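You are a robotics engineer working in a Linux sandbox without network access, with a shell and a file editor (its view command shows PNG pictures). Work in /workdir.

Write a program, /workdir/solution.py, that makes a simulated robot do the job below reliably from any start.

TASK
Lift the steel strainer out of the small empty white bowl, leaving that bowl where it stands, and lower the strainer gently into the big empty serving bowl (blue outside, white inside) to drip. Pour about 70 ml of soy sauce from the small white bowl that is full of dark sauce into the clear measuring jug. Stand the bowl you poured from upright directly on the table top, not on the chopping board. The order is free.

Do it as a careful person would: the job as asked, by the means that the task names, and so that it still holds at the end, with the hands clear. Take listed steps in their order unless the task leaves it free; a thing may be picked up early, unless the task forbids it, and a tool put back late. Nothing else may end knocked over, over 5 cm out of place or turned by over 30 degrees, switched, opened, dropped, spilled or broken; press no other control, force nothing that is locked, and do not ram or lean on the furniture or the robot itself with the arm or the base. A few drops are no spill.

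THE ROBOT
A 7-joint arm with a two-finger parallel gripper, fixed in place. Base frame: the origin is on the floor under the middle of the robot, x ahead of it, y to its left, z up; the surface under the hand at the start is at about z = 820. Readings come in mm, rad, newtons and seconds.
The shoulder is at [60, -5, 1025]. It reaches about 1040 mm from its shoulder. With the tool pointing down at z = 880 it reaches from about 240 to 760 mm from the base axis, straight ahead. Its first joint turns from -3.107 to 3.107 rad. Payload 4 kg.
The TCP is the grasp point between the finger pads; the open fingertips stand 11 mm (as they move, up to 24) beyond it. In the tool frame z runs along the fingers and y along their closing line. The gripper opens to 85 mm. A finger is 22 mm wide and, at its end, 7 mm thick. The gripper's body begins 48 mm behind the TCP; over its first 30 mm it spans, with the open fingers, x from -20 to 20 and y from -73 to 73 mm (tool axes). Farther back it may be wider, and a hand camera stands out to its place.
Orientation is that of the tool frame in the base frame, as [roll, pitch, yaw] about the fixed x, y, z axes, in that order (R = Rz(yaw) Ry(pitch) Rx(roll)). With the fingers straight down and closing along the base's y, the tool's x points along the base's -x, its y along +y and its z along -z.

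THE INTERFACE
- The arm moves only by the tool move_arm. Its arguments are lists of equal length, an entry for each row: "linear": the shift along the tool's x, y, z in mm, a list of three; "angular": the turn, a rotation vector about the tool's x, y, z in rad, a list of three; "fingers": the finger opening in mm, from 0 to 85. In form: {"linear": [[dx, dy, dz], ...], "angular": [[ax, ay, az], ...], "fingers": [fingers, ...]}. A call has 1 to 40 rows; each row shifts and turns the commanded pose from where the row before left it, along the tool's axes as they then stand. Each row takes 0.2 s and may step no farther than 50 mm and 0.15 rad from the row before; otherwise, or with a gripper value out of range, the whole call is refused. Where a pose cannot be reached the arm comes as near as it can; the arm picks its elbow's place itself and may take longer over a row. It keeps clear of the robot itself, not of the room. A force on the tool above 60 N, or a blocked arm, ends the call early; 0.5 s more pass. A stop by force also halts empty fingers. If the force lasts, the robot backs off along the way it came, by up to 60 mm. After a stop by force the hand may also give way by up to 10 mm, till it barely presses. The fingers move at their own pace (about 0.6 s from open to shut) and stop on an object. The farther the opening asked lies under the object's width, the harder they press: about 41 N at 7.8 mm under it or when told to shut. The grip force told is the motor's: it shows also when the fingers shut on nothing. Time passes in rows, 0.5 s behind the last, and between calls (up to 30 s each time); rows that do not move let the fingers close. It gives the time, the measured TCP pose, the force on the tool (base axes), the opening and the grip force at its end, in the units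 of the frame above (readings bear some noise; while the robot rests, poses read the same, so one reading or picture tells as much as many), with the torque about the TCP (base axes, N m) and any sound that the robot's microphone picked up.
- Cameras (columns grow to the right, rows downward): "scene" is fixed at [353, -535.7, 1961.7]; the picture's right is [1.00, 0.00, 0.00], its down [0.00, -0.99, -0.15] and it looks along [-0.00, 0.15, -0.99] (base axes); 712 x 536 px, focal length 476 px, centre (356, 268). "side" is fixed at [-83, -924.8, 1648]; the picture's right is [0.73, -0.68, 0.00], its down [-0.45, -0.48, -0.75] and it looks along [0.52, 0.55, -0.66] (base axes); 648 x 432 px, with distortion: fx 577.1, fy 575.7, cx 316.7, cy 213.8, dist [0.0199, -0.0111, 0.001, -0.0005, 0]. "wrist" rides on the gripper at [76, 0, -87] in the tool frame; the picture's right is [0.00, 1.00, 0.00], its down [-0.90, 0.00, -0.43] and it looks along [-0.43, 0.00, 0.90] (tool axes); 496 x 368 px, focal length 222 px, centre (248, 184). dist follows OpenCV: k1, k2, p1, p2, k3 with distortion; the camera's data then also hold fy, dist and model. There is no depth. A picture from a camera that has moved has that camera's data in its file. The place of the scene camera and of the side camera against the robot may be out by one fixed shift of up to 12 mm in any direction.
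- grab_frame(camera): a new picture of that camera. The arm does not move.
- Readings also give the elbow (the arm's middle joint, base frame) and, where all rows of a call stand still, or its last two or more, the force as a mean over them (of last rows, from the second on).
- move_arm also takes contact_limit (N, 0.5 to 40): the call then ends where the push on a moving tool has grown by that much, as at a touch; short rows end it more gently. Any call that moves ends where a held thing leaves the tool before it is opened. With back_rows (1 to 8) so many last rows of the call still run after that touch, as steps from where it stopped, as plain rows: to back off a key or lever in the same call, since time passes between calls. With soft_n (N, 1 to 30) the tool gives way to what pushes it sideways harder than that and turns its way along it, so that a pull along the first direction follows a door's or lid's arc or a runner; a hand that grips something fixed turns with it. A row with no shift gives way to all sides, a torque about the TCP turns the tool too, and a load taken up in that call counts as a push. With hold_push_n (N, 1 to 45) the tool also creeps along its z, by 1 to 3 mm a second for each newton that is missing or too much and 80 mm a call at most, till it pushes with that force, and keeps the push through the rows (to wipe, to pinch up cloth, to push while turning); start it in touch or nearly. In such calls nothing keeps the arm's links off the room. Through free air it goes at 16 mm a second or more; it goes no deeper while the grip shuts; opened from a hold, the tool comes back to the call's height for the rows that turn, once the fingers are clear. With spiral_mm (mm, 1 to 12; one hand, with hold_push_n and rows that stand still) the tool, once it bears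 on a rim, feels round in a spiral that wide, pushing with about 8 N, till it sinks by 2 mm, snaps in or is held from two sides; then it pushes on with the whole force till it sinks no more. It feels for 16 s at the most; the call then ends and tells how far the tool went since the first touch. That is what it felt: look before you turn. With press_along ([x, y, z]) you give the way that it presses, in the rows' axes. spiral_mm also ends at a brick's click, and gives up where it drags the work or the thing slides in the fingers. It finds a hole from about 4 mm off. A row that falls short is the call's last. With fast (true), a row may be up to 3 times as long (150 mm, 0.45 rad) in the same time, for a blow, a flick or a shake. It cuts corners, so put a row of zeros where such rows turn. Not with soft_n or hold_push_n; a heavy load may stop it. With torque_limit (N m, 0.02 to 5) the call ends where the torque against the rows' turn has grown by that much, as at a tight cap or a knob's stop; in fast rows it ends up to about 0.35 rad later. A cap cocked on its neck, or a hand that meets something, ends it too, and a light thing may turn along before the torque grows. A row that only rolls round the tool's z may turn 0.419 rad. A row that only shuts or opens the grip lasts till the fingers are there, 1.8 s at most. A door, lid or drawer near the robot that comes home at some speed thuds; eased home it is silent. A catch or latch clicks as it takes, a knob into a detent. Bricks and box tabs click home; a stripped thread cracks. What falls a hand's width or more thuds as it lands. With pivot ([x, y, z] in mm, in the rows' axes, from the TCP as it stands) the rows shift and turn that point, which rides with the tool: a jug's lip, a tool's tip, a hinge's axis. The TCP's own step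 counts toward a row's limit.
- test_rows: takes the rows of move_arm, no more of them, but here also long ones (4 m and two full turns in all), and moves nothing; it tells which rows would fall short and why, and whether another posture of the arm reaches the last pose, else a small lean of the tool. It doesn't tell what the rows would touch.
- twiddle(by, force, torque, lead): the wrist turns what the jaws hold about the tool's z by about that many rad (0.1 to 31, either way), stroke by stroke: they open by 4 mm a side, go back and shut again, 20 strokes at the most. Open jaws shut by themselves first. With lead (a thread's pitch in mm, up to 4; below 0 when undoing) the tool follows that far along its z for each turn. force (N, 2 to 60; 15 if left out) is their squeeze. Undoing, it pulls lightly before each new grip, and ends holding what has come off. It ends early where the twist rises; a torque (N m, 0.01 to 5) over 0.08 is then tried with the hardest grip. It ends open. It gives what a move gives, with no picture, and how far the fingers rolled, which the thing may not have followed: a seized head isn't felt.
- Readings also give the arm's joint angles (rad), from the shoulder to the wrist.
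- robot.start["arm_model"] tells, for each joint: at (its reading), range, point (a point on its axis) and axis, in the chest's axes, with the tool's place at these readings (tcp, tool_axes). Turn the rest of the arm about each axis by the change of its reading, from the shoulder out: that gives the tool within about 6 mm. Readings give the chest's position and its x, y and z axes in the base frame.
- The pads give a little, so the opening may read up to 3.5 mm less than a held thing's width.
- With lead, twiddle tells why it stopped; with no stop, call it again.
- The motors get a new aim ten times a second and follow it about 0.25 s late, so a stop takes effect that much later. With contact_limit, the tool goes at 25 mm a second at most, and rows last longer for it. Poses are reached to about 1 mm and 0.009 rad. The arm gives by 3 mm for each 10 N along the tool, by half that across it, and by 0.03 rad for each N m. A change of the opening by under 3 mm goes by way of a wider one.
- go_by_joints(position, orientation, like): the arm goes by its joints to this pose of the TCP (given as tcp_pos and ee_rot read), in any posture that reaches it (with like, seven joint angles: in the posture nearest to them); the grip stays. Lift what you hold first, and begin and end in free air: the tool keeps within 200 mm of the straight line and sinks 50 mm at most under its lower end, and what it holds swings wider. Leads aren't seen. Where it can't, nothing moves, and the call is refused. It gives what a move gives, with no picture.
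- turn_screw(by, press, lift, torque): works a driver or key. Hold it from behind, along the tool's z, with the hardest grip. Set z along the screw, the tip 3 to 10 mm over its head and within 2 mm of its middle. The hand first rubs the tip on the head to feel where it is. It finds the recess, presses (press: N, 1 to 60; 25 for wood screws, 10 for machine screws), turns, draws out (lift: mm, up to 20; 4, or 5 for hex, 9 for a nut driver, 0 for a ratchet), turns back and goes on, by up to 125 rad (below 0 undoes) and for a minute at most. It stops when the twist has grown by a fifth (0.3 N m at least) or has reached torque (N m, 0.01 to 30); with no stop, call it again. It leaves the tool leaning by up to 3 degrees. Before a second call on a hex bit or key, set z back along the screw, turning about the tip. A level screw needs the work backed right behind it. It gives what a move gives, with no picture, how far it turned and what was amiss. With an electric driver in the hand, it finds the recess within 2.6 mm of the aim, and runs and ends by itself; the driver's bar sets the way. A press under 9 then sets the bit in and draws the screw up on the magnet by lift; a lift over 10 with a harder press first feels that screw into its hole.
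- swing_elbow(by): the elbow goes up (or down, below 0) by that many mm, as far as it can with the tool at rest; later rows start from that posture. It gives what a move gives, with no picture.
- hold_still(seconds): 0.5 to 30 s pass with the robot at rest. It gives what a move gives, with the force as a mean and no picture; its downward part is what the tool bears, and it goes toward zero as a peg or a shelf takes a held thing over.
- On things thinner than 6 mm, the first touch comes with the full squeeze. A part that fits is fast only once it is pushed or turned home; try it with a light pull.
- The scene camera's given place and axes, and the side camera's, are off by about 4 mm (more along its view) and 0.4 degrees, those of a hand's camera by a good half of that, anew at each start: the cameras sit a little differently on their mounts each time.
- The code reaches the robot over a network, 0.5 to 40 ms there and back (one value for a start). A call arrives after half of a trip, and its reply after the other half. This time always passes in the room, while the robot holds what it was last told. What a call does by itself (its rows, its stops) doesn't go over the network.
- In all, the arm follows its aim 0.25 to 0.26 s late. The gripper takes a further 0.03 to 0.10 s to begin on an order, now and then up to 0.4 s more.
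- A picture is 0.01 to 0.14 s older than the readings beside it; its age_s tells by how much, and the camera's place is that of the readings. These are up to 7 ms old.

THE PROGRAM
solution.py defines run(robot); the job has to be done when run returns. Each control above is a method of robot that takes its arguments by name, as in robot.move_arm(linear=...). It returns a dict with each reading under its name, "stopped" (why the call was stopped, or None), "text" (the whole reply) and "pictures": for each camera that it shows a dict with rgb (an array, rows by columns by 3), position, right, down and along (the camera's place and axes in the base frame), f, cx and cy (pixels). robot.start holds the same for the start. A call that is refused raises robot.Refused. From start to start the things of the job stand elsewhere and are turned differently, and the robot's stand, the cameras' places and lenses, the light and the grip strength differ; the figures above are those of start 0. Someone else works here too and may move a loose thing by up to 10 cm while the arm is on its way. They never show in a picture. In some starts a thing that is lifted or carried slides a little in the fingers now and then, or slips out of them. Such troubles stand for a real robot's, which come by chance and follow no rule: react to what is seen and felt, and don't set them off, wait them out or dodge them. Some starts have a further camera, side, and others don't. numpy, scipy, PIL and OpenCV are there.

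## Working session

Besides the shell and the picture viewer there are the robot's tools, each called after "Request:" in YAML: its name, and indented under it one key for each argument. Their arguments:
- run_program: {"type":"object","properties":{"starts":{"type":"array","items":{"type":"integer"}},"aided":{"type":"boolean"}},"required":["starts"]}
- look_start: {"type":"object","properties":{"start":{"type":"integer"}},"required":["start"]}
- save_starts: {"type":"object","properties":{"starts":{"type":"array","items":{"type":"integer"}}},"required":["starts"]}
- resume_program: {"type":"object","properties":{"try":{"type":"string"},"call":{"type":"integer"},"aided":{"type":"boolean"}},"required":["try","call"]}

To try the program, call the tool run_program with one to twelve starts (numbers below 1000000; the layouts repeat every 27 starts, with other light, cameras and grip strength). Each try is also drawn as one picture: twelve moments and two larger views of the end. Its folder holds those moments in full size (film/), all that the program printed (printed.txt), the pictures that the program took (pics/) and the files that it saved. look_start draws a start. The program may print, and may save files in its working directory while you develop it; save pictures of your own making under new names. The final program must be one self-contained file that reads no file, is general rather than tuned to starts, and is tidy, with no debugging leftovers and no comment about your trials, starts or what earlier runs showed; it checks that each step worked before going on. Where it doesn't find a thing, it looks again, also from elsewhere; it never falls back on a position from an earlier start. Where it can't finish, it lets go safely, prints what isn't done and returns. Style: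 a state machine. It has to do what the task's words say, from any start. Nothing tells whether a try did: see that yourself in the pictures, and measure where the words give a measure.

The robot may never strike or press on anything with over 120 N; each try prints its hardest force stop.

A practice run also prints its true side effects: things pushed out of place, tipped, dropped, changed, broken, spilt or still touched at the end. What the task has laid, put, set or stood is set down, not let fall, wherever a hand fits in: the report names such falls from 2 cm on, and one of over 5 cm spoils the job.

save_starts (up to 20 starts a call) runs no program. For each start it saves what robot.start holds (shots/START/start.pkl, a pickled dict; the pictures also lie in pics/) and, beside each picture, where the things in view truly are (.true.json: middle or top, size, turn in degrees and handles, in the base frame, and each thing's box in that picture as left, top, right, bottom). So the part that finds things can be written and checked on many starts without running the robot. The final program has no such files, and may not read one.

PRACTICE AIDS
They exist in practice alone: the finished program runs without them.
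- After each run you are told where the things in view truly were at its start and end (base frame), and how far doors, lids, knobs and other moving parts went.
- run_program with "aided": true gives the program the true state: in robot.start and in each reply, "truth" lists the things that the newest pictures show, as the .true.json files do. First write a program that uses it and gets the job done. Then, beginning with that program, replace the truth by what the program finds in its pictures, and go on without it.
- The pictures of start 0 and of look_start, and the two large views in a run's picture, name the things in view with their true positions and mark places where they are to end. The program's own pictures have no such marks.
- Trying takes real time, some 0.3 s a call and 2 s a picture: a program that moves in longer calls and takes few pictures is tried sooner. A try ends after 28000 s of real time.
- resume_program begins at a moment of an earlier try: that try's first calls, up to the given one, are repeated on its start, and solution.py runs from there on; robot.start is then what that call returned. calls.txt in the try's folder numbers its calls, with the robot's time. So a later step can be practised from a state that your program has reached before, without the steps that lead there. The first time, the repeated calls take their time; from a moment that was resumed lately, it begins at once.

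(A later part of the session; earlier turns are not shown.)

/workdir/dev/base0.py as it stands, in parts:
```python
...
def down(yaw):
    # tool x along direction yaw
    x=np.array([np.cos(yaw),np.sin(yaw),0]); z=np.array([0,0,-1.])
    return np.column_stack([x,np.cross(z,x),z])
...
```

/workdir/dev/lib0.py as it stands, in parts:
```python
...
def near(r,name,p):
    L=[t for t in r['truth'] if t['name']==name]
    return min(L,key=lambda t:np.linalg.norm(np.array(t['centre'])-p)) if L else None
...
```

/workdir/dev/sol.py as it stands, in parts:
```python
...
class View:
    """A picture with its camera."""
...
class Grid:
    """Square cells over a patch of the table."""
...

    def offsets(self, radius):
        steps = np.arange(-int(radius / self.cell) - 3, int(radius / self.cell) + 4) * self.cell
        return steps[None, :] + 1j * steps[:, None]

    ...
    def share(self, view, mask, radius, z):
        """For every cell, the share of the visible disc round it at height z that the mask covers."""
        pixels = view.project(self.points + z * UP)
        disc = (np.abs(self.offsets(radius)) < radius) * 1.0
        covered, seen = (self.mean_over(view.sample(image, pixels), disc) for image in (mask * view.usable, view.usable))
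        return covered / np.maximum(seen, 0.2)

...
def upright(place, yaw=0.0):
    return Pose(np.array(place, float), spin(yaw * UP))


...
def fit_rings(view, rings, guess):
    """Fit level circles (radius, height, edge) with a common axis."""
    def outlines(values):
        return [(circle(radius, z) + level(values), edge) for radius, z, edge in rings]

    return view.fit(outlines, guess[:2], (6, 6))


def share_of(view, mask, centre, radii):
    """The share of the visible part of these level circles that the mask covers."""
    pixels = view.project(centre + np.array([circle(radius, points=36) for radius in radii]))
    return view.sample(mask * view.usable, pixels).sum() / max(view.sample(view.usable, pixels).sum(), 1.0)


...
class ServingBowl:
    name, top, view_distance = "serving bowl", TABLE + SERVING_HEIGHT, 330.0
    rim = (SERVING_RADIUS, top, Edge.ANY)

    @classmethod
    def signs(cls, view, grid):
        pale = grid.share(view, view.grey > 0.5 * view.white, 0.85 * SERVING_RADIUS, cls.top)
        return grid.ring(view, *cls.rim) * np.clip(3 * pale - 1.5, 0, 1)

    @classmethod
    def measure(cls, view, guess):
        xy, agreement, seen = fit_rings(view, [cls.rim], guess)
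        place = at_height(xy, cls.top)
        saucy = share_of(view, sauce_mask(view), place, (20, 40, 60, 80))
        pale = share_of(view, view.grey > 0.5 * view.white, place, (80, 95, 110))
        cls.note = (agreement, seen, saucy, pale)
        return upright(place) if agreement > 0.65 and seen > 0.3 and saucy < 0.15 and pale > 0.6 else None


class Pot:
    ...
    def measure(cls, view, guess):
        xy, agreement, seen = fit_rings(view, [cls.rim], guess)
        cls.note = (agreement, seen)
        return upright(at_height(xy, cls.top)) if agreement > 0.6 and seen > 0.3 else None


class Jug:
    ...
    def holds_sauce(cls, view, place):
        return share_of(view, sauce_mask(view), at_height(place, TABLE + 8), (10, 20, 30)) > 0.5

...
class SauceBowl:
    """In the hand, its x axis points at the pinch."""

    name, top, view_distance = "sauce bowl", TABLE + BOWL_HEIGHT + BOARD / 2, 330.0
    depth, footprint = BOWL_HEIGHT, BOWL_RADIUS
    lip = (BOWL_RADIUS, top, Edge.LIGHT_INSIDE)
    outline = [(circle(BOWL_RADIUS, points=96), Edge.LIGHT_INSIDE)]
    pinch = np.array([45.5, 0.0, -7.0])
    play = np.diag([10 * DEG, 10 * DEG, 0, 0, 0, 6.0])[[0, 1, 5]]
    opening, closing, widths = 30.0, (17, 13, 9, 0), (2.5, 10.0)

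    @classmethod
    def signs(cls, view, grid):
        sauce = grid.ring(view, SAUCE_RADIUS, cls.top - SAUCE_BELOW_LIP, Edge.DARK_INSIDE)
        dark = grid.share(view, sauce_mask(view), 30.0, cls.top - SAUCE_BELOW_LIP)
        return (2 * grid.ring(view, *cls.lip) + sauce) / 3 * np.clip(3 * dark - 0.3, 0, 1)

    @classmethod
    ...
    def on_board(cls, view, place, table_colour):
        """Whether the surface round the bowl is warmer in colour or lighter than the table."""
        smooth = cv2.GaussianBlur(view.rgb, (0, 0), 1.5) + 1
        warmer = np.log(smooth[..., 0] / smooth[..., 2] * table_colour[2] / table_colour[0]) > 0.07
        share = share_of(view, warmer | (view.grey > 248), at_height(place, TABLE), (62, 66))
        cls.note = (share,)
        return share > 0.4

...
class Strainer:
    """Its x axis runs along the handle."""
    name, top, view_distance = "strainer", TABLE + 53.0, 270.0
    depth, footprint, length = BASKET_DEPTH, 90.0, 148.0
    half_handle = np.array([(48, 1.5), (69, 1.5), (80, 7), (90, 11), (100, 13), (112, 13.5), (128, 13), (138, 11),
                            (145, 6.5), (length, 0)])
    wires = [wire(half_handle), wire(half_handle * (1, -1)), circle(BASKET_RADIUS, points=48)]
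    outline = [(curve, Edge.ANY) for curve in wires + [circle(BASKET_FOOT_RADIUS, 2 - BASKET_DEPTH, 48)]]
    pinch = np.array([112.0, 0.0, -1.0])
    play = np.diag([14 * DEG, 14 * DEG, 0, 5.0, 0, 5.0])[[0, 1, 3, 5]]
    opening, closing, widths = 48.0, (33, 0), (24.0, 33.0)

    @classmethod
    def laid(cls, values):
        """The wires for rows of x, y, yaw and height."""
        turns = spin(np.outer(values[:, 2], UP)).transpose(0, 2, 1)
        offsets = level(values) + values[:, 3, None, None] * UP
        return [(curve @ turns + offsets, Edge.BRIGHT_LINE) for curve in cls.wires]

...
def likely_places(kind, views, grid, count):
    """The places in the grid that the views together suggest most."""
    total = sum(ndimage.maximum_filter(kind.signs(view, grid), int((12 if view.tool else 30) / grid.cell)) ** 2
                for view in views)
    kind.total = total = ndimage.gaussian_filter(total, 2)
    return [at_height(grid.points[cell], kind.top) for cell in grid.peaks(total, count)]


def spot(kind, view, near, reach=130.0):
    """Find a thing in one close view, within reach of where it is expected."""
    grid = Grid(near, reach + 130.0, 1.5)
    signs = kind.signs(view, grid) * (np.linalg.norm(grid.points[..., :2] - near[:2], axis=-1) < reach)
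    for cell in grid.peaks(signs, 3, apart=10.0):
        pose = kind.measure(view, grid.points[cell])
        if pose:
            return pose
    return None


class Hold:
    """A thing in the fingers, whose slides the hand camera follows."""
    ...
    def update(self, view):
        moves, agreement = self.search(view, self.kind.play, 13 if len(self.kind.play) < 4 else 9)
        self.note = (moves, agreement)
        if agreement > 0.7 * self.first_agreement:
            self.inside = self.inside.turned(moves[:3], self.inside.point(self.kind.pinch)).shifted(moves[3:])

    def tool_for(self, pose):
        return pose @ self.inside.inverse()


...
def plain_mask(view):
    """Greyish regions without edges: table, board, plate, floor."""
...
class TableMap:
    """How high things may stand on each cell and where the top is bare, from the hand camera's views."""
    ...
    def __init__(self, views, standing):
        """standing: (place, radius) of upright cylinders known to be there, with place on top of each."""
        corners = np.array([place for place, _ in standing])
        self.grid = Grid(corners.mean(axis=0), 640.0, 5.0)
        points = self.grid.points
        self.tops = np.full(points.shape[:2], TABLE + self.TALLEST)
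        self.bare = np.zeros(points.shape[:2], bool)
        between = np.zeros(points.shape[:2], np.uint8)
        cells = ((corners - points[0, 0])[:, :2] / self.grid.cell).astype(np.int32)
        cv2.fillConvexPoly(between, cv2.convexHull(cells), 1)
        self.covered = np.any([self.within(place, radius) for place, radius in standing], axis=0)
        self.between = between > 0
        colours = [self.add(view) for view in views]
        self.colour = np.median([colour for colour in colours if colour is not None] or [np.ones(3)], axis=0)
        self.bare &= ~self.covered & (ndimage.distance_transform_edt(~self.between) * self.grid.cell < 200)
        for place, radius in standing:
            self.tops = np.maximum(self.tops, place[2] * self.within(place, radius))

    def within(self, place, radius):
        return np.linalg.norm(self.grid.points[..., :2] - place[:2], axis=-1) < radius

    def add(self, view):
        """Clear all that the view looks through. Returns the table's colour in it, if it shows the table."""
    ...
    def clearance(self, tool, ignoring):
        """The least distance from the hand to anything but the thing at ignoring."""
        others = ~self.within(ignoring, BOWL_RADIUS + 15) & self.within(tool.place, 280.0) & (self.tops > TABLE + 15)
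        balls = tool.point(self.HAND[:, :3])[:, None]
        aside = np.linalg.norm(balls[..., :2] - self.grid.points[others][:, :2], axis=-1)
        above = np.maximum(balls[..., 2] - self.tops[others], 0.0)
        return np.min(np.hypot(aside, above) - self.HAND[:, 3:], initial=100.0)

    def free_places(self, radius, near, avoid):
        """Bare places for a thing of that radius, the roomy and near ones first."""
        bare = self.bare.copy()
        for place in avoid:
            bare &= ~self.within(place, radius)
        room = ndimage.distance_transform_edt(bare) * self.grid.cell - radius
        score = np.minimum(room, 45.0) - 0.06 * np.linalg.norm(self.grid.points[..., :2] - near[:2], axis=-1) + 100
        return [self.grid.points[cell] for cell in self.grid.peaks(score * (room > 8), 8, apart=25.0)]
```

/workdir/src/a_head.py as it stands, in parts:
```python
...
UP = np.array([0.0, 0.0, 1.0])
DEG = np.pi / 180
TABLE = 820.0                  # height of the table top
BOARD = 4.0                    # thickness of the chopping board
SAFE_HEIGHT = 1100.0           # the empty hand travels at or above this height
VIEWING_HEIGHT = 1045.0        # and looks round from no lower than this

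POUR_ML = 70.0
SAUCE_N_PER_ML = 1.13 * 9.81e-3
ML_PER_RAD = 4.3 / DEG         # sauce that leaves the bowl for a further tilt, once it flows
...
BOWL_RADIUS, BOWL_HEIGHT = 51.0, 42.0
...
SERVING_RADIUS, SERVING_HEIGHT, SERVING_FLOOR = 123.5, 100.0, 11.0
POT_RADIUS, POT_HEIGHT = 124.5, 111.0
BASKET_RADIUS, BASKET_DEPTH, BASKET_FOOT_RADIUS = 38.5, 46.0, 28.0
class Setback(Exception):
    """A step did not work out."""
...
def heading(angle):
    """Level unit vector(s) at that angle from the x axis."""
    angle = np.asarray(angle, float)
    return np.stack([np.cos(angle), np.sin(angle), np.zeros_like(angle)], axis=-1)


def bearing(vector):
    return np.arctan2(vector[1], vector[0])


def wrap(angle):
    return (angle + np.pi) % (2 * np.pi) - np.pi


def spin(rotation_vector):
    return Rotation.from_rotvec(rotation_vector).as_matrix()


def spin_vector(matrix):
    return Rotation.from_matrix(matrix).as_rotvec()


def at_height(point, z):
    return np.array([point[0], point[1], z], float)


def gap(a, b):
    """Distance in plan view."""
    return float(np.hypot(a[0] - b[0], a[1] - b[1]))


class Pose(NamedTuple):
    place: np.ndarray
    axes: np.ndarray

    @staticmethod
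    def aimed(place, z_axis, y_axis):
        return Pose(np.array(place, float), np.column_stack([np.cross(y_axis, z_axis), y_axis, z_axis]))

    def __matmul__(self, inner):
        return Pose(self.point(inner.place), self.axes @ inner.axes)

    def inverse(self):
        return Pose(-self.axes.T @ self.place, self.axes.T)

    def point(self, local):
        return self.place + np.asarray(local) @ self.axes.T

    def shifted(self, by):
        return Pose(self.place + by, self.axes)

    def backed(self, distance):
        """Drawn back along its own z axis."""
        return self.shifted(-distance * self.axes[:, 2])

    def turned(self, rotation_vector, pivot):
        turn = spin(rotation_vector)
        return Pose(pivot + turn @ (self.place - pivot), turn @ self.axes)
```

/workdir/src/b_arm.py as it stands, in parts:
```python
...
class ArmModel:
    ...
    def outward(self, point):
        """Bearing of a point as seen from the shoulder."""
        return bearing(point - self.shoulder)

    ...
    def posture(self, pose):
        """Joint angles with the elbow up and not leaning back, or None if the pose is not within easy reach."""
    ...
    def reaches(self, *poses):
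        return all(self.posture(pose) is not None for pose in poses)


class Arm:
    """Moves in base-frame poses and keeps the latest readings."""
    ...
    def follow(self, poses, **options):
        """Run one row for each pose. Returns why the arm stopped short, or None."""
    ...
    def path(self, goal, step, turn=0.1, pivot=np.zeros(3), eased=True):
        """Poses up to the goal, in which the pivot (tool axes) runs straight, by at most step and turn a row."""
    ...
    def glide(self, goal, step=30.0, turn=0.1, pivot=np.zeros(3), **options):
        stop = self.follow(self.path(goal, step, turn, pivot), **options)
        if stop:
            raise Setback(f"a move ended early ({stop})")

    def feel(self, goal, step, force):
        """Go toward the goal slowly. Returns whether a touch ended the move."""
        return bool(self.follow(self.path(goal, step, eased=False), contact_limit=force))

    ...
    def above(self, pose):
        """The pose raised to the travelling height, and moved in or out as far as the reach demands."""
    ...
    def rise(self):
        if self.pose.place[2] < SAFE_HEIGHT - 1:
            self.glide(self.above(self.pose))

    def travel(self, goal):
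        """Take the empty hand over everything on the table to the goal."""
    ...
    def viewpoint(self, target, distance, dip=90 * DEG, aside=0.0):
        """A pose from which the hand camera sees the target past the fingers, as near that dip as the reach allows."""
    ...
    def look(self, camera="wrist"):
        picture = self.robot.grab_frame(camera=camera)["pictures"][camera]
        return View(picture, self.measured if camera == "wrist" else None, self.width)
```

View /workdir/dev/t.png

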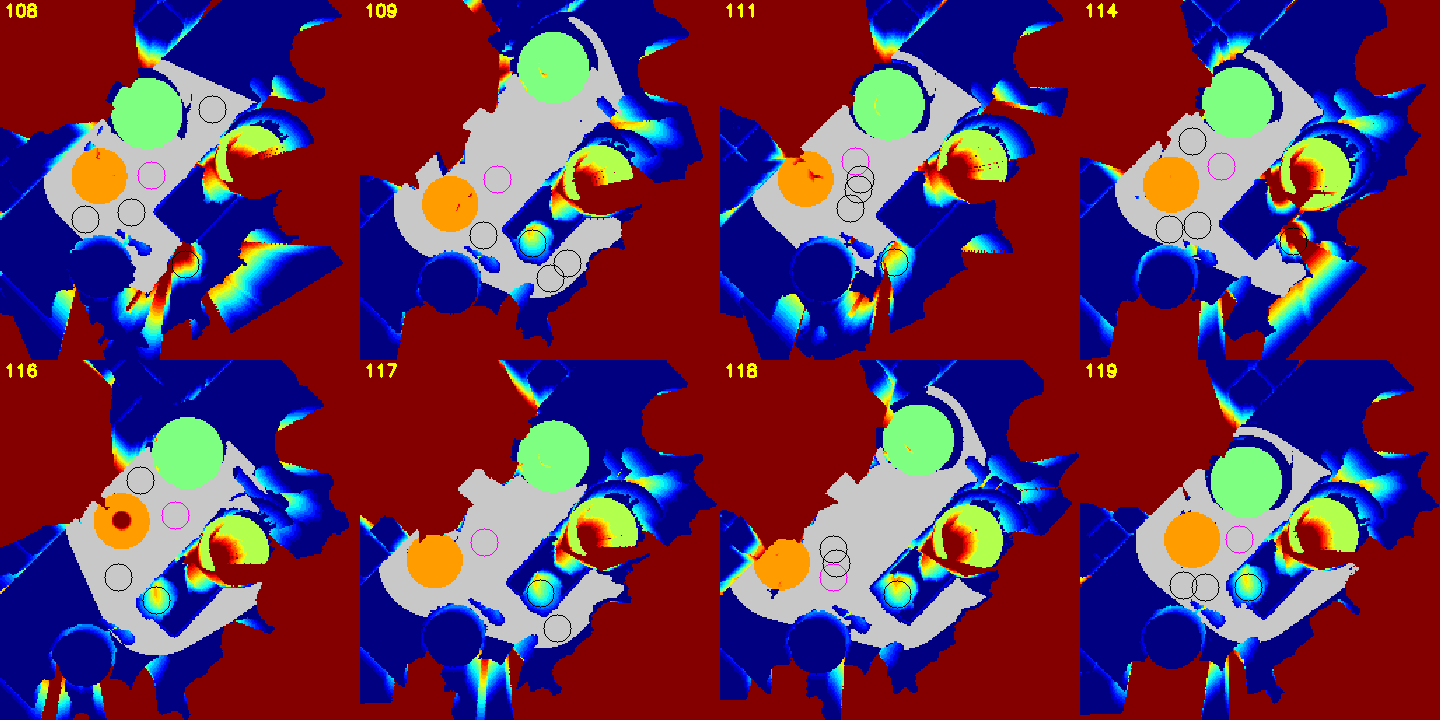

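```bash
cd /workdir; python3 - <<'E'
s=open('src/e_map.py').read()
s=s.replace('''        for place, radius in standing:
            self.tops = np.maximum(self.tops, place[2] * self.within(place, radius))
''','''        for place, radius in sorted(standing, key=lambda cylinder: cylinder[0][2]):
            self.tops[self.within(place, radius)] = place[2]
''')
open('src/e_map.py','w').write(s)
s=open('src/b_arm.py').read()
s=s.replace('''        return all(self.posture(pose) is not None for pose in poses)
''','''        """Whether the arm can pass through these poses in turn."""
        last = None
        for pose in poses:
            joints = self.posture(pose)
            if joints is None or (last is not None and np.abs(joints - last).max() > 2.0):
                return False
            last = joints
        return True
''')
open('src/b_arm.py','w').write(s)
s=open('src/d_things.py').read()
s=s.replace('''    @classmethod
    def grip(cls, side, lean):
        """The tool's pose in the strainer''','''    @staticmethod
    def lies_in(view, serving_bowl):
        """Whether the smooth inside of the serving bowl holds a patch as big as the basket."""
        grid = Grid(serving_bowl, 120.0, 2.0)
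        rough = grid.share(view, 1 - plain_mask(view), BASKET_FOOT_RADIUS, TABLE + 35)
        Strainer.note = (rough[grid.within(serving_bowl, 70.0)].max(),)
        return rough[grid.within(serving_bowl, 70.0)].max() > 0.8

    @classmethod
    def grip(cls, side, lean):
        """The tool's pose in the strainer''')
s=s.replace("(np.linalg.norm(grid.points[..., :2] - near[:2], axis=-1) < reach)","grid.within(near, reach)")
s=s.replace('''    opening, closing, widths = 30.0, (17, 13, 9, 0), (2.5, 10.0)''','''    opening, closing, release, widths = 30.0, (17, 13, 9, 0), (11, 26), (2.5, 10.0)''')
s=s.replace('''    opening, closing, widths = 48.0, (33, 0), (24.0, 33.0)''','''    opening, closing, release, widths = 48.0, (37, 32, 0), (34, 40), (24.0, 33.0)''')
open('src/d_things.py','w').write(s)
s=open('src/e_map.py').read()
s=s.replace('''    def within(self, place, radius):
        return np.linalg.norm(self.grid.points[..., :2] - place[:2], axis=-1) < radius

''','').replace("self.within(","self.grid.within(").replace("np.linalg.norm(self.grid.points[..., :2] - near[:2], axis=-1)","self.grid.distances(near)")
open('src/e_map.py','w').write(s)
s=open('src/c_view.py').read()
s=s.replace('''    def offsets(self, radius):''','''    def distances(self, place):
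        return np.linalg.norm(self.points[..., :2] - place[:2], axis=-1)

    def within(self, place, radius):
        return self.distances(place) < radius

    def offsets(self, radius):''')
open('src/c_view.py','w').write(s)
s=open('src/a_head.py').read()
s=s.replace('''    def turned(self, rotation_vector, pivot):''','''    def toward(self, goal, share):
        turn = spin(share * spin_vector(goal.axes @ self.axes.T))
        return Pose(self.place + share * (goal.place - self.place), turn @ self.axes)

    def turned(self, rotation_vector, pivot):''')
s=s.replace("\nPOUR_ML","CARRY_HEIGHT = 1070.0          # of the rim of a carried thing\n\nPOUR_ML",1).replace("this\n\nCARRY","this\nCARRY").replace("this height\n\nVIEW","this height\nVIEW")
open('src/a_head.py','w').write(s)
E
cat > src/f_job.py <<'E'
# ---------------------------------------------------------------- the job

class Job:
    """The state machine. A state does one step, checks it and returns the next state; a Setback leads to recover."""

    ATTEMPTS = 4
    SURVEYS = [((45, 0, -45), 66), ((-70, -23, 23, 70), 78), ((100, 55, 10, -35, -90), 60)]    # bearings, dip

    def __init__(self, robot):
        self.arm = Arm(robot)
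        self.refused = robot.Refused
        self.fixed_cameras = [name for name in robot.start["pictures"] if name != "wrist"]
        scene = View(robot.start["pictures"]["scene"]).camera
        aim = scene.place + scene.axes[:, 2] * (TABLE - scene.place[2]) / scene.axes[2, 2]
        self.table_bearing = self.arm.model.outward(aim)
        self.overview = []            # the views of the latest survey
        self.hand_views = []          # all views from the empty hand
        self.known = {}               # for each kind, where it was seen last
        self.attempts = {Strainer: 0, SauceBowl: 0}
        self.hold = None
        self.picked_from = None       # where the held thing stood
        self.carried = None           # where it is meant to be now
        self.unfit_places = []
        self.poured = 0.0
        self.pour_tilt = 14 * DEG     # up to this tilt nothing leaves the bowl
        self.done = {"the strainer is in the serving bowl": False, "the sauce is poured into the jug": False,
                     "the sauce bowl stands on the table top": False}

    def run(self):
        state = self.choose
        while state:
            try:
                state = state()
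            except (Setback, self.refused) as setback:
                print(f"{state.__name__}: {setback}")
                state = self.recover

    # ------------------------------------------------------------ looking

    def look_at(self, target, distance, **direction):
        """A view of the target from the empty hand, or None if there is no way to get one."""
        pose = self.arm.viewpoint(target, distance, **direction)
        if pose is None:
            return None
        self.arm.travel(pose)
        self.hand_views.append(self.arm.look())
        return self.hand_views[-1]

    def survey(self, bearings, dip):
        self.overview = []
        for offset in bearings:
            target = at_height(self.arm.model.shoulder + 640 * heading(self.table_bearing + offset * DEG), TABLE)
            view = self.look_at(target, 600.0, dip=dip * DEG)
            self.overview += [view] if view else []
            if offset in (bearings[0], bearings[-1]):
                self.overview += [self.arm.look(camera) for camera in self.fixed_cameras]

    def guesses(self, kind):
        """Places to look for a thing at: where it was, then what ever wider surveys suggest."""
        if kind in self.known:
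            yield self.known.pop(kind).place
            self.overview = []
        grid = Grid(self.arm.model.shoulder + 400 * heading(self.table_bearing), 750.0, 2.5)
        for bearings, dip in self.SURVEYS:
            if not self.overview:
                self.survey(bearings, dip)
            yield from likely_places(kind, self.overview, grid, 3)
            self.overview = []

    def locate(self, kind):
        """Find a thing and measure it from close above. Returns its pose and that view."""
        for guess in self.guesses(kind):
            for _ in range(3):
                view = self.look_at(guess, kind.view_distance)
                pose = view and spot(kind, view, guess)
                if not pose:
                    break
                if gap(pose.place, guess) < 45:
                    self.known[kind] = pose
                    return pose, view
                guess = pose.place
        self.attempts[Strainer if kind in (Strainer, ServingBowl) else SauceBowl] += 1
        raise Setback(f"the {kind.name} is not found")

    def table_map(self):
        radii = {Jug: 102.0, ServingBowl: SERVING_RADIUS + 5, Pot: POT_RADIUS + 5, SauceBowl: BOWL_RADIUS + 4}
        standing = [(self.known[kind].place, radius) for kind, radius in radii.items() if kind in self.known]
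        return TableMap(self.hand_views, standing + [(pose.place, BOWL_RADIUS + 4) for pose in self.emptied])

    # ------------------------------------------------------------ handling

    def seize(self, kind, pose, grip):
        """Take a standing thing, with a last look at it on the way down."""
        self.arm.grip(kind.opening)
        self.arm.travel((pose @ grip).backed(120))
        self.arm.glide((pose @ grip).backed(40), step=8.0, contact_limit=5.0)
        seen = kind.measure(self.arm.look(), pose.place)
        if not seen:
            raise Setback(f"the {kind.name} is no longer where it was")
        self.picked_from = self.carried = Pose(at_height(seen.place, pose.place[2]), seen.axes if kind is Strainer else pose.axes)
        if self.arm.feel(self.carried @ grip, 3.0, 4.0):
            raise Setback(f"the fingers met something on their way to the {kind.name}")
        self.arm.grip(*kind.closing)
        if not kind.widths[0] < self.arm.width < kind.widths[1]:
            raise Setback(f"the fingers did not close on the {kind.name} as they should")
        self.hold = Hold(kind, grip, self.arm.look())

    def check_hold(self):
        if self.arm.width < 1.5:
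            raise Setback(f"the {self.hold.kind.name} left the fingers")

    def move_held(self, pose, step, turn=0.06):
        """One smooth move of the held thing, and a look at how it sits in the fingers afterwards."""
        self.arm.glide(self.hold.tool_for(pose), step, turn, pivot=self.hold.inside.place)
        self.carried = pose
        self.check_hold()
        self.hold.update(self.arm.look())

    def carry(self, goal, step=18.0):
        start = self.carried
        turn = np.linalg.norm(spin_vector(goal.axes @ start.axes.T))
        legs = int(max(np.linalg.norm(goal.place - start.place) / 200, turn / 0.9)) + 1
        for leg in range(1, legs + 1):
            self.move_held(start.toward(goal, leg / legs), step)

    def can_carry(self, *poses):
        route = [start.toward(goal, share) for start, goal in zip((self.carried,) + poses, poses) for share in (0.33, 0.67, 1)]
        return self.arm.model.reaches(*(self.hold.tool_for(pose) for pose in route))

    def facings(self, place):
        """Upright poses of the held thing at that place, those that turn the wrist least first."""
        swing = self.arm.model.outward(place) - self.arm.model.outward(self.carried.place)
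        yaw = bearing(self.carried.axes[:, 0]) + swing
        return [upright(place, yaw + turn * DEG) for turn in sorted(range(-150, 151, 15), key=abs)]

    def raise_held(self):
        """Bring the held thing upright to the carrying height, drawn in as far as the reach demands."""
        high = upright(at_height(self.carried.place, CARRY_HEIGHT), bearing(self.carried.axes[:, 0]))
        inward = -heading(self.arm.model.outward(high.place))
        options = [high.shifted(distance * inward) for distance in sorted(range(-100, 220, 20), key=abs)]
        self.carry(next((pose for pose in options if self.arm.model.reaches(self.hold.tool_for(pose))), high))

    def beside(self, pose, distance):
        """The pose at the carrying height, set off so that the hand camera looks at its place past the held thing."""
        camera_side = heading(bearing(self.hold.tool_for(pose).axes[:, 0]))
        return Pose(at_height(pose.place, CARRY_HEIGHT) - distance * camera_side, pose.axes)

    def lower(self, pose, firm):
        """Lower the held thing to the pose; a firm thing must be felt to land there."""
        self.carry(pose.shifted(35 * UP))
        self.move_held(pose.shifted(14 * UP), 5.0)
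        for depth, force in ((6, 2.5), (16, 4.0)):
            touched = self.arm.feel(self.hold.tool_for(pose.shifted(-depth * UP)), 1.2, force)
            self.check_hold()
            self.carried = Pose((self.arm.pose @ self.hold.inside).place, pose.axes)
            if not firm or (touched and self.carried.place[2] < pose.place[2] + 8):
                return
        raise Setback(f"the {self.hold.kind.name} did not land where it should")

    def let_go(self):
        kind, self.hold = self.hold.kind, None
        self.known[kind] = Pose(at_height(self.carried.place, kind.top), self.carried.axes)
        self.arm.grip(*kind.release)
        self.arm.glide(self.arm.pose.backed(45), step=7.0)
        self.arm.rise()

    def weigh(self, seconds):
        """How many ml of sauce the held load weighs as much as."""
        holds = int(np.ceil(seconds / 30))
        weight = np.mean([self.arm.weigh(seconds / holds) for _ in range(holds)])
        self.check_hold()
        return weight / SAUCE_N_PER_ML

    # ------------------------------------------------------------ states: the course of the job

    def choose(self):
        for kind, unfinished, state in ((Strainer, not self.strainer_placed, self.find_strainer),
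                                        (SauceBowl, not (self.pour_over and self.bowl_placed), self.find_bowl)):
            if unfinished and self.attempts[kind] < self.ATTEMPTS:
                self.attempts[kind] += 1
                self.arm.grip(30)
                return state
        return self.finish

    def recover(self):
        """Put down what is still held, or get the empty hand clear."""
        self.setbacks += 1
        if self.setbacks > 6 * self.ATTEMPTS:
            return self.report
        if self.hold and self.arm.width > 1.5:
            return self.put_down
        if self.hold:
            self.known[self.hold.kind] = Pose(at_height(self.carried.place, self.hold.kind.top), self.carried.axes)
            self.hold = None
        else:
            self.arm.grip(max(30.0, self.arm.width + 12) if self.arm.opening < 20 else self.arm.opening)
        if self.arm.pose.place[2] < TABLE + 120:
            self.arm.follow(self.arm.path(self.arm.pose.backed(45), 7.0))
        self.arm.rise()
        return self.choose

    def finish(self):
        self.arm.rise()
        return self.report

    def report(self):
        for finished, part in ((self.strainer_placed, "the strainer is not in the serving bowl"),
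                               (self.sauce_in_jug, f"the pour is not as asked: about {self.poured:.0f} ml left the bowl"),
                               (self.bowl_placed, "the sauce bowl has not been stood on the table top")):
            if not finished:
                print("Not done:", part)
        if self.strainer_placed and self.sauce_in_jug and self.bowl_placed:
            print(f"Done; about {self.poured:.0f} ml poured.")

    # ------------------------------------------------------------ states: the strainer

    def find_strainer(self):
        serving, view = self.locate(ServingBowl)
        self.strainer_placed = Strainer.lies_in(view, serving.place)
        if self.strainer_placed:
            return self.choose
        strainer, view = self.locate(Strainer)
        pot = spot(Pot, view, strainer.place, 220.0)
        if pot:
            self.known[Pot] = pot
        return self.grip_strainer

    def grip_strainer(self):
        pose = self.known[Strainer]
        for side, lean in itertools.product((1, -1), (13, 25, 0, -15)):
            grip = Strainer.grip(side, lean * DEG)
            if self.arm.model.reaches(pose @ grip, (pose @ grip).backed(120), self.arm.above((pose @ grip).backed(120))):
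                self.seize(Strainer, pose, grip)
                self.emptied = self.emptied or [self.picked_from]
                return self.lift_strainer
        raise Setback("the strainer's handle is out of reach")

    def lift_strainer(self):
        """Straight up, unless the pot's flange overhangs the basket: then out from under it once clear of the bowl."""
        start, away, overlap = self.carried, np.zeros(3), 0.0
        if Pot in self.known:
            away = heading(bearing(start.place - self.known[Pot].place))
            overlap = POT_RADIUS + BASKET_RADIUS - gap(start.place, self.known[Pot].place)
        if overlap > -8:
            route = [(3, 20), (10, 34), (13, 45), (overlap + 22, 47)]
        else:
            route = [(0, 20), (0, 50)]
        for aside, up in route:
            self.move_held(start.shifted(aside * away + up * UP), 7.0)
        self.raise_held()
        return self.carry_strainer

    def resting_poses(self, serving):
        """Poses in the serving bowl with the basket on its floor and the handle against its side."""
        floor = at_height(serving.place, TABLE + SERVING_FLOOR + BASKET_DEPTH + 6)
        for pose in self.facings(floor):
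            pose = pose.shifted(-27 * pose.axes[:, 0])
            yield pose.turned(-12 * DEG * pose.axes[:, 1], pose.place - BASKET_DEPTH * UP)

    def carry_strainer(self):
        for _ in range(4):
            serving = self.known[ServingBowl]
            routes = ((upright(at_height(pose.place, CARRY_HEIGHT), bearing(pose.axes[:, 0])), pose)
                      for pose in self.resting_poses(serving))
            over, resting = next((route for route in routes if self.can_carry(*route)), (None, None))
            if over is None:
                raise Setback("the serving bowl is out of reach")
            self.carry(over)
            seen = self.sight(ServingBowl)
            if not seen:
                break
            if gap(seen.place, serving.place) < 15:
                self.target = resting.shifted(seen.place - serving.place)
                return self.lower_strainer
        raise Setback("the serving bowl is not where it was")

    def sight(self, kind):
        """Look for a thing anew while the hand is full: with the hand camera, else with the fixed ones."""
        for camera in ["wrist"] + self.fixed_cameras:
            pose = spot(kind, self.arm.look(camera), self.known[kind].place)
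            if pose and (camera == "wrist" or gap(pose.place, self.known[kind].place) > 30):
                self.known[kind] = pose
                return pose
        return None

    def lower_strainer(self):
        self.lower(self.target, firm=False)
        self.let_go()
        return self.check_strainer

    def check_strainer(self):
        serving, view = self.locate(ServingBowl)
        self.strainer_placed = Strainer.lies_in(view, serving.place)
        return self.choose

    # ------------------------------------------------------------ states: the sauce

    def find_bowl(self):
        if not self.pour_over:
            self.locate(Jug)
        bowl, _ = self.locate(SauceBowl)
        for aside in (-50, 50):
            self.look_at(bowl.place, 380.0, dip=62 * DEG, aside=aside * DEG)
        return self.grip_bowl

    def grip_bowl(self):
        """Pinch the bowl's wall where the hand has most room."""
        bowl, view = self.locate(SauceBowl)
        table = self.table_map()
        lip = TABLE + BOWL_HEIGHT + BOARD * SauceBowl.on_board(view, bowl.place, table.colour)
        home = self.arm.model.outward(bowl.place) + np.pi
        options = []
        for turn, side, lean in itertools.product(range(-135, 136, 15), (1, -1), (0, -12, 12, -24, 24)):
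            pose, grip = upright(at_height(bowl.place, lip), home + turn * DEG), SauceBowl.grip(side, lean * DEG)
            room = min(table.clearance((pose @ grip).backed(back), bowl.place) for back in (0, 60, 120))
            options.append((min(room, 25.0) - 0.4 * abs(lean) - 0.04 * abs(turn) + 0.01 * room, pose, grip))
        for score, pose, grip in sorted(options, key=lambda option: -option[0]):
            tool = pose @ grip
            if self.arm.model.reaches(tool.shifted(70 * UP), tool, tool.backed(120), self.arm.above(tool.backed(120))):
                self.note = score, wrap(bearing(pose.axes[:, 0]) - home) / DEG, grip.axes[:, 0]
                self.seize(SauceBowl, pose, grip)
                self.bowl_placed = False
                return self.lift_bowl
        raise Setback("the sauce bowl is out of reach")

    def lift_bowl(self):
        start = self.carried
        self.move_held(start.shifted(10 * UP), 3.0)
        self.move_held(start.shifted(70 * UP), 10.0)
        self.raise_held()
        return self.put_down if self.pour_over else self.carry_to_jug

    @staticmethod
    def pouring(jug, yaw, tilt):
        """The bowl's pose with its far lip over the middle of the jug, as low as that tilt lets it be."""
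        lip = jug.place + (BOWL_HEIGHT + 20 - 40 * min(tilt, 0.6)) * UP
        pose = upright(lip + BOWL_RADIUS * heading(yaw), yaw)
        return pose.turned(-tilt * pose.axes[:, 1], lip)

    def carry_to_jug(self):
        """Go over the jug, looking at it on the way in."""
        for distance in (70, 70, 160, 70, -20, 70):
            jug = self.known[Jug]
            for facing in self.facings(jug.place):
                yaw = bearing(facing.axes[:, 0])
                ready = self.pouring(jug, yaw, 0.0)
                if self.can_carry(self.beside(ready, distance), ready, self.pouring(jug, yaw, 42 * DEG)):
                    break
            else:
                continue
            self.carry(self.beside(ready, distance))
            if self.load is None:
                self.load = self.weigh(60) + self.poured
            seen = self.sight(Jug)
            if seen and gap(seen.place, jug.place) < 20:
                self.carry(self.pouring(seen, yaw, 0.0), 14.0)
                return self.pour
        raise Setback("the jug is not where it was, or out of reach")

    def pour(self):
        """Tilt step by step, weighing what is left in the bowl, until the amount has gone."""
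        jug, yaw = self.known[Jug], bearing(self.carried.axes[:, 0])
        self.move_held(self.pouring(jug, yaw, self.pour_tilt - 4 * DEG), 8.0, 0.04)
        while self.poured < POUR_ML - 2.5 and self.pour_tilt < 55 * DEG:
            self.watch_jug()
            step = 0.75 * (POUR_ML - self.poured) / ML_PER_RAD
            self.pour_tilt += np.clip(step, 0.7 * DEG, 6 * DEG)
            self.move_held(self.pouring(jug, yaw, self.pour_tilt), 6.0, 0.015)
            self.pour_tilt = max(self.pour_tilt, np.arccos((self.arm.measured @ self.hold.inside).axes[2, 2]))
            self.arm.weigh(3)
            self.poured = self.load - self.weigh(8 if step > 10 * DEG else 30 if step > 3.5 * DEG else 60)
        self.pour_over = True
        self.move_held(self.pouring(jug, yaw, 0.0), 8.0, 0.04)
        self.arm.weigh(3)
        return self.put_down

    def watch_jug(self):
        view = self.arm.look()
        self.note = fit_rings(view, [Jug.rim], self.known[Jug].place), spot(Jug, view, self.known[Jug].place)

    def put_down(self):
        """Stand the held thing on bare table top, or failing that where it came from."""
        kind = self.hold.kind
        self.raise_held()
        table = self.table_map()
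        for place in table.free_places(kind.footprint, self.carried.place, self.unfit_places):
            options = [(table.clearance(self.hold.tool_for(pose), place), pose) for pose in self.facings(at_height(place, TABLE + kind.depth))]
            for room, pose in options:
                if room > 15 and self.can_carry(self.beside(pose, 70), self.beside(pose, 0), pose):
                    break
            else:
                continue
            self.unfit_places.append(place)
            self.carry(self.beside(pose, 70))
            view = self.arm.look()
            self.note = share_of(view, plain_mask(view), at_height(place, TABLE), (10, 25, 40, 55)), room, place
            if self.note[0] > 0.85:
                self.carry(self.beside(pose, 0))
                self.lower(pose, firm=kind is SauceBowl)
                self.unfit_places.pop()
                break
        else:
            self.carry(self.beside(self.picked_from, 0))
            self.lower(self.picked_from, firm=False)
        self.let_go()
        return self.check_bowl if kind is SauceBowl and self.pour_over else self.choose

    def check_bowl(self):
        colour = self.table_map().colour
        bowl, view = self.locate(SauceBowl)
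        self.bowl_placed = not SauceBowl.on_board(view, bowl.place, colour)
        return self.check_jug

    def check_jug(self):
        view = self.look_at(self.known[Jug].place, Jug.view_distance)
        jug = view and spot(Jug, view, self.known[Jug].place)
        self.sauce_in_jug = bool(jug) and Jug.holds_sauce(view, jug.place) and abs(self.poured - POUR_ML) < 12
        return self.choose


def run(robot):
    Job(robot).run()
E
python3 - <<'E'
s=open('/workdir/src/f_job.py').read()
a=s.index('        self.done = {'); b=s.index("    def run(self)")
s=s[:a]+'''        self.load = None              # the weight of the bowl with all its sauce, in ml of sauce
        self.target = None
        self.emptied = []
        self.setbacks = 0
        self.strainer_placed = self.pour_over = self.sauce_in_jug = self.bowl_placed = False

'''+s[b:]
open('/workdir/src/f_job.py','w').write(s)
E
cat > dev/hooks.py <<'E'


# ================= practice harness (not part of the final program)
import pickle as _pk, builtins as _b, time as _t
_LOG = open('log.txt', 'w'); _VIEWS = []; _TRUTH = {}; _OUT = []
np.set_printoptions(precision=2, suppress=True, linewidth=200)
def _log(*a): _b.print(*a, file=_LOG, flush=True)
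def print(*a): _log('PRINT', *a); _OUT.append(' '.join(map(str, a)))
def _r(x): return np.round(np.array(x, float), 2).tolist()
_plain_run = run
def run(robot):
    job = Job(robot); arm = job.arm; cur = ['']
    def note_truth(r):
        for t in r.get('truth', []):
            n = t['name']
            if n == 'small bowl':
                if 'home' in _TRUTH and gap(t['centre'], _TRUTH['home']) < 75: n = 'empty bowl'
            if n == 'steel strainer': _TRUTH.setdefault('home', t['centre'])
            _TRUTH[n] = t
    for _ in range(2): note_truth(robot.start)
    for name in ('move_arm', 'go_by_joints', 'hold_still', 'grab_frame'):
        def wrapf(f, name=name):
            def g(**kw):
                try: r = f(**kw)
                except robot.Refused as e: _log('  REFUSED', name, e); raise
                note_truth(r)
                if name == 'grab_frame':
                    _VIEWS.append(dict(pic=r['pictures'][kw['camera']], tool=tuple(arm.measured) if kw['camera'] == 'wrist' else None, w=arm.width, state=cur[0], cam=kw['camera'], truth=dict(_TRUTH),
                                       inside=job.hold and tuple(job.hold.inside), offset=job.hold and job.hold.offset))
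                    _log('  pic', len(_VIEWS) - 1, kw['camera'])
                else:
                    _log(' ', name[:4], r['t'], r['tcp_pos'], 'F', r.get('mean force', r['force']), 'w', r['width'], r['stopped'] or '', 'SHORT' if any(k.startswith('out of') for k in r) else '', _r(r['joint angles']))
                return r
            return g
        setattr(robot, name, wrapf(getattr(robot, name)))
    for K in (ServingBowl, Pot, Jug, SauceBowl, Strainer):
        def wm(K=K, f=K.measure):
            def g(view, guess):
                p = f(view, guess); _log('   measure', K.name, _r(guess[:2]), '->', p and (_r(p.place[:2]), round(bearing(p.axes[:, 0]) / DEG, 1)), _r(getattr(K, 'note', ())))
                return p
            return g
        K.measure = staticmethod(wm())
    up0 = Hold.update; in0 = Hold.__init__
    def init(h, *a):
        in0(h, *a); h.first = h.inside; _log('   hold', _r(h.offset), round(h.first_agreement, 2))
    def up(h, view):
        up0(h, view); p = view.tool @ h.inside; t = _TRUTH.get('steel strainer' if h.kind is Strainer else 'small bowl')
        mid = p.point((47.5, 0, -22) if h.kind is Strainer else (0, 0, -21))
        h.total = _r(spin_vector(h.inside.axes @ h.first.axes.T) / DEG)
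        _log('   track', h.total, _r(h.inside.point(h.kind.pinch) - h.first.point(h.kind.pinch)), 'tilt', round(np.arccos(min(1, p.axes[2, 2])) / DEG, 1), _r(getattr(h, 'note', (0, 0))[1]), *(('TRUE tilt', t['tilt'], 'err', np.round(mid - t['centre'])) if t else ()))
    Hold.update = up; Hold.__init__ = init
    for name in [n for n in vars(Job) if n in ('choose','recover','finish','report','find_strainer','grip_strainer','lift_strainer','carry_strainer','lower_strainer','check_strainer','find_bowl','grip_bowl','lift_bowl','carry_to_jug','pour','put_down','check_bowl','check_jug','watch_jug','weigh','let_go')]:
        def ws(f, name=name):
            def g(*a):
                if name not in ('watch_jug', 'weigh', 'let_go'): cur[0] = name; _log('STATE', name, arm.reading['t'])
                if name == 'let_go' and np.abs(job.hold.total).max() > 3: _OUT.append(f'slid {job.hold.kind.name} {job.hold.total}')
                job.note = None
                try: r = f(*a)
                finally:
                    if job.note is not None: _log('   note', name, job.note); job.note = None
                if name == 'weigh': _log('   weigh', a, round(r, 1), 'tilt', round(job.pour_tilt / DEG, 1), 'load', job.load)
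                if name in ('find_strainer', 'check_strainer', 'check_bowl'): _log('   notes', _r(Strainer.note) if hasattr(Strainer, 'note') else '', _r(SauceBowl.note) if hasattr(SauceBowl, 'note') else '')
                return r
            g.__name__ = name
            return g
        setattr(job, name, ws(getattr(job, name)))
    try: job.run()
    finally:
        _pk.dump(_VIEWS, open('views.pkl', 'wb'))
        _b.print(' | '.join(_OUT), f'tilt {job.pour_tilt / DEG:.1f}')
E
cat > dev/build.sh <<'E'
cd /workdir; cat src/[a-z]_*.py > dev/sol.py; if [ "$1" = final ]; then cp dev/sol.py solution.py; else cat dev/sol.py dev/hooks.py > solution.py; fi; python3 -m pyflakes dev/sol.py 2>/dev/null || python3 -m py_compile solution.py
E
sh dev/build.sh
```

```text
(no output)
```

Request:
run_program:
  starts: [120,124]
  aided: true

```text
start 120: the program ran to its end; ended at 458 s after 172 calls; force stops 0; side effects: none; picture: runs/017_start120/film.png
truly, at the start (base frame, mm): steel strainer middle [489.0, -411.0, 851.0], turned 142.0 degrees; serving bowl middle [394.0, -134.0, 870.0], turned -43.0 degrees; small bowl middle [302.0, -423.0, 841.0], turned -35.0 degrees; measuring jug middle [48.0, -484.0, 892.0], turned 121.0 degrees; work table top [481.0, -410.0, 820.0], turned -135.0 degrees; aluminium pot middle [641.0, -361.0, 876.0], turned 47.0 degrees; small bowl middle [524.0, -446.0, 845.0], turned 47.0 degrees; chopping board middle [469.0, -490.0, 822.0], turned 47.0 degrees
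truly, at the end (base frame, mm): steel strainer middle [380.0, -124.0, 860.0], turned 139.0 degrees; serving bowl middle [394.0, -134.0, 870.0], turned -43.0 degrees; small bowl middle [140.0, -317.0, 841.0], turned 166.0 degrees; measuring jug middle [48.0, -484.0, 892.0], turned 121.0 degrees; work table top [481.0, -410.0, 820.0], turned -135.0 degrees; right table drawer middle [110.0, -485.0, 721.0], slid to 0.0 (shut 0.0, open 320.0); teaspoon middle [223.0, -640.0, 827.0], turned -35.0 degrees; side plate middle [110.0, -732.0, 830.0], turned -135.0 degrees
truly, parts that move: right table drawer slides from 0 (shut) to 320 (open) mm: 0 at the start, 0 to 0 on the way, 0 at the end; left table drawer slides from 0 (shut) to 320 (open) mm: 0 at the start, 0 to 0 on the way, 0 at the end
grip_bowl: the sauce bowl is no longer where it was | Done; about 71 ml poured. tilt 30.0

start 124: the program ran to its end; ended at 538 s after 315 calls; force stops 0; side effects: none; picture: runs/017_start124/film.png
truly, at the start (base frame, mm): steel strainer middle [737.0, 105.0, 851.0], turned -173.0 degrees; serving bowl middle [437.0, 288.0, 870.0], turned 75.0 degrees; small bowl middle [894.0, -187.0, 841.0], turned -162.0 degrees; measuring jug middle [428.0, -291.0, 892.0], turned -77.0 degrees; work table top [730.0, 100.0, 820.0], turned -90.0 degrees
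truly, at the end (base frame, mm): steel strainer middle [602.0, -78.0, 842.0], turned -160.0 degrees; serving bowl middle [437.0, 288.0, 870.0], turned 75.0 degrees; small bowl middle [894.0, -187.0, 841.0], turned -162.0 degrees; measuring jug middle [428.0, -291.0, 892.0], turned -77.0 degrees; work table top [730.0, 100.0, 820.0], turned -90.0 degrees; lid middle [910.0, -300.0, 998.0], turned -102.0 degrees; sauce bottle middle [910.0, -300.0, 911.0], turned -102.0 degrees; teaspoon middle [710.0, -245.0, 827.0], turned 10.0 degrees; lid middle [1065.0, -200.0, 887.0], turned -96.0 degrees; lid middle [1060.0, -400.0, 998.0], turned -82.0 degrees; funnel middle [880.0, -430.0, 882.0], turned -50.0 degrees; lid middle [1075.0, -100.0, 887.0], turned -80.0 degrees; chopping board middle [778.0, 35.0, 822.0], turned 91.0 degrees; sugar jar middle [1065.0, -200.0, 855.0], turned -96.0 degrees; side plate middle [695.0, -390.0, 830.0], turned -90.0 degrees; salt jar middle [1075.0, -100.0, 855.0], turned -80.0 degrees
lift_strainer: a move ended early (stopped in row 14: the held thing left the tool; the commanded pose is now the measured one) | find_strainer: a move ended early (out of reach) | find_strainer: a move ended early (out of reach) | find_strainer: a move ended early (out of reach) | grip_bowl: the sauce bowl is no longer where it was | grip_bowl: the sauce bowl is no longer where it was | grip_bowl: the sauce bowl is no longer where it was | grip_bowl: the sauce bowl is no longer where it was | Not done: the strainer is not in the serving bowl | Not done: the pour is not as asked: about 0 ml left the bowl | Not done: the sauce bowl has not been stood on the table top tilt 14.0
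```

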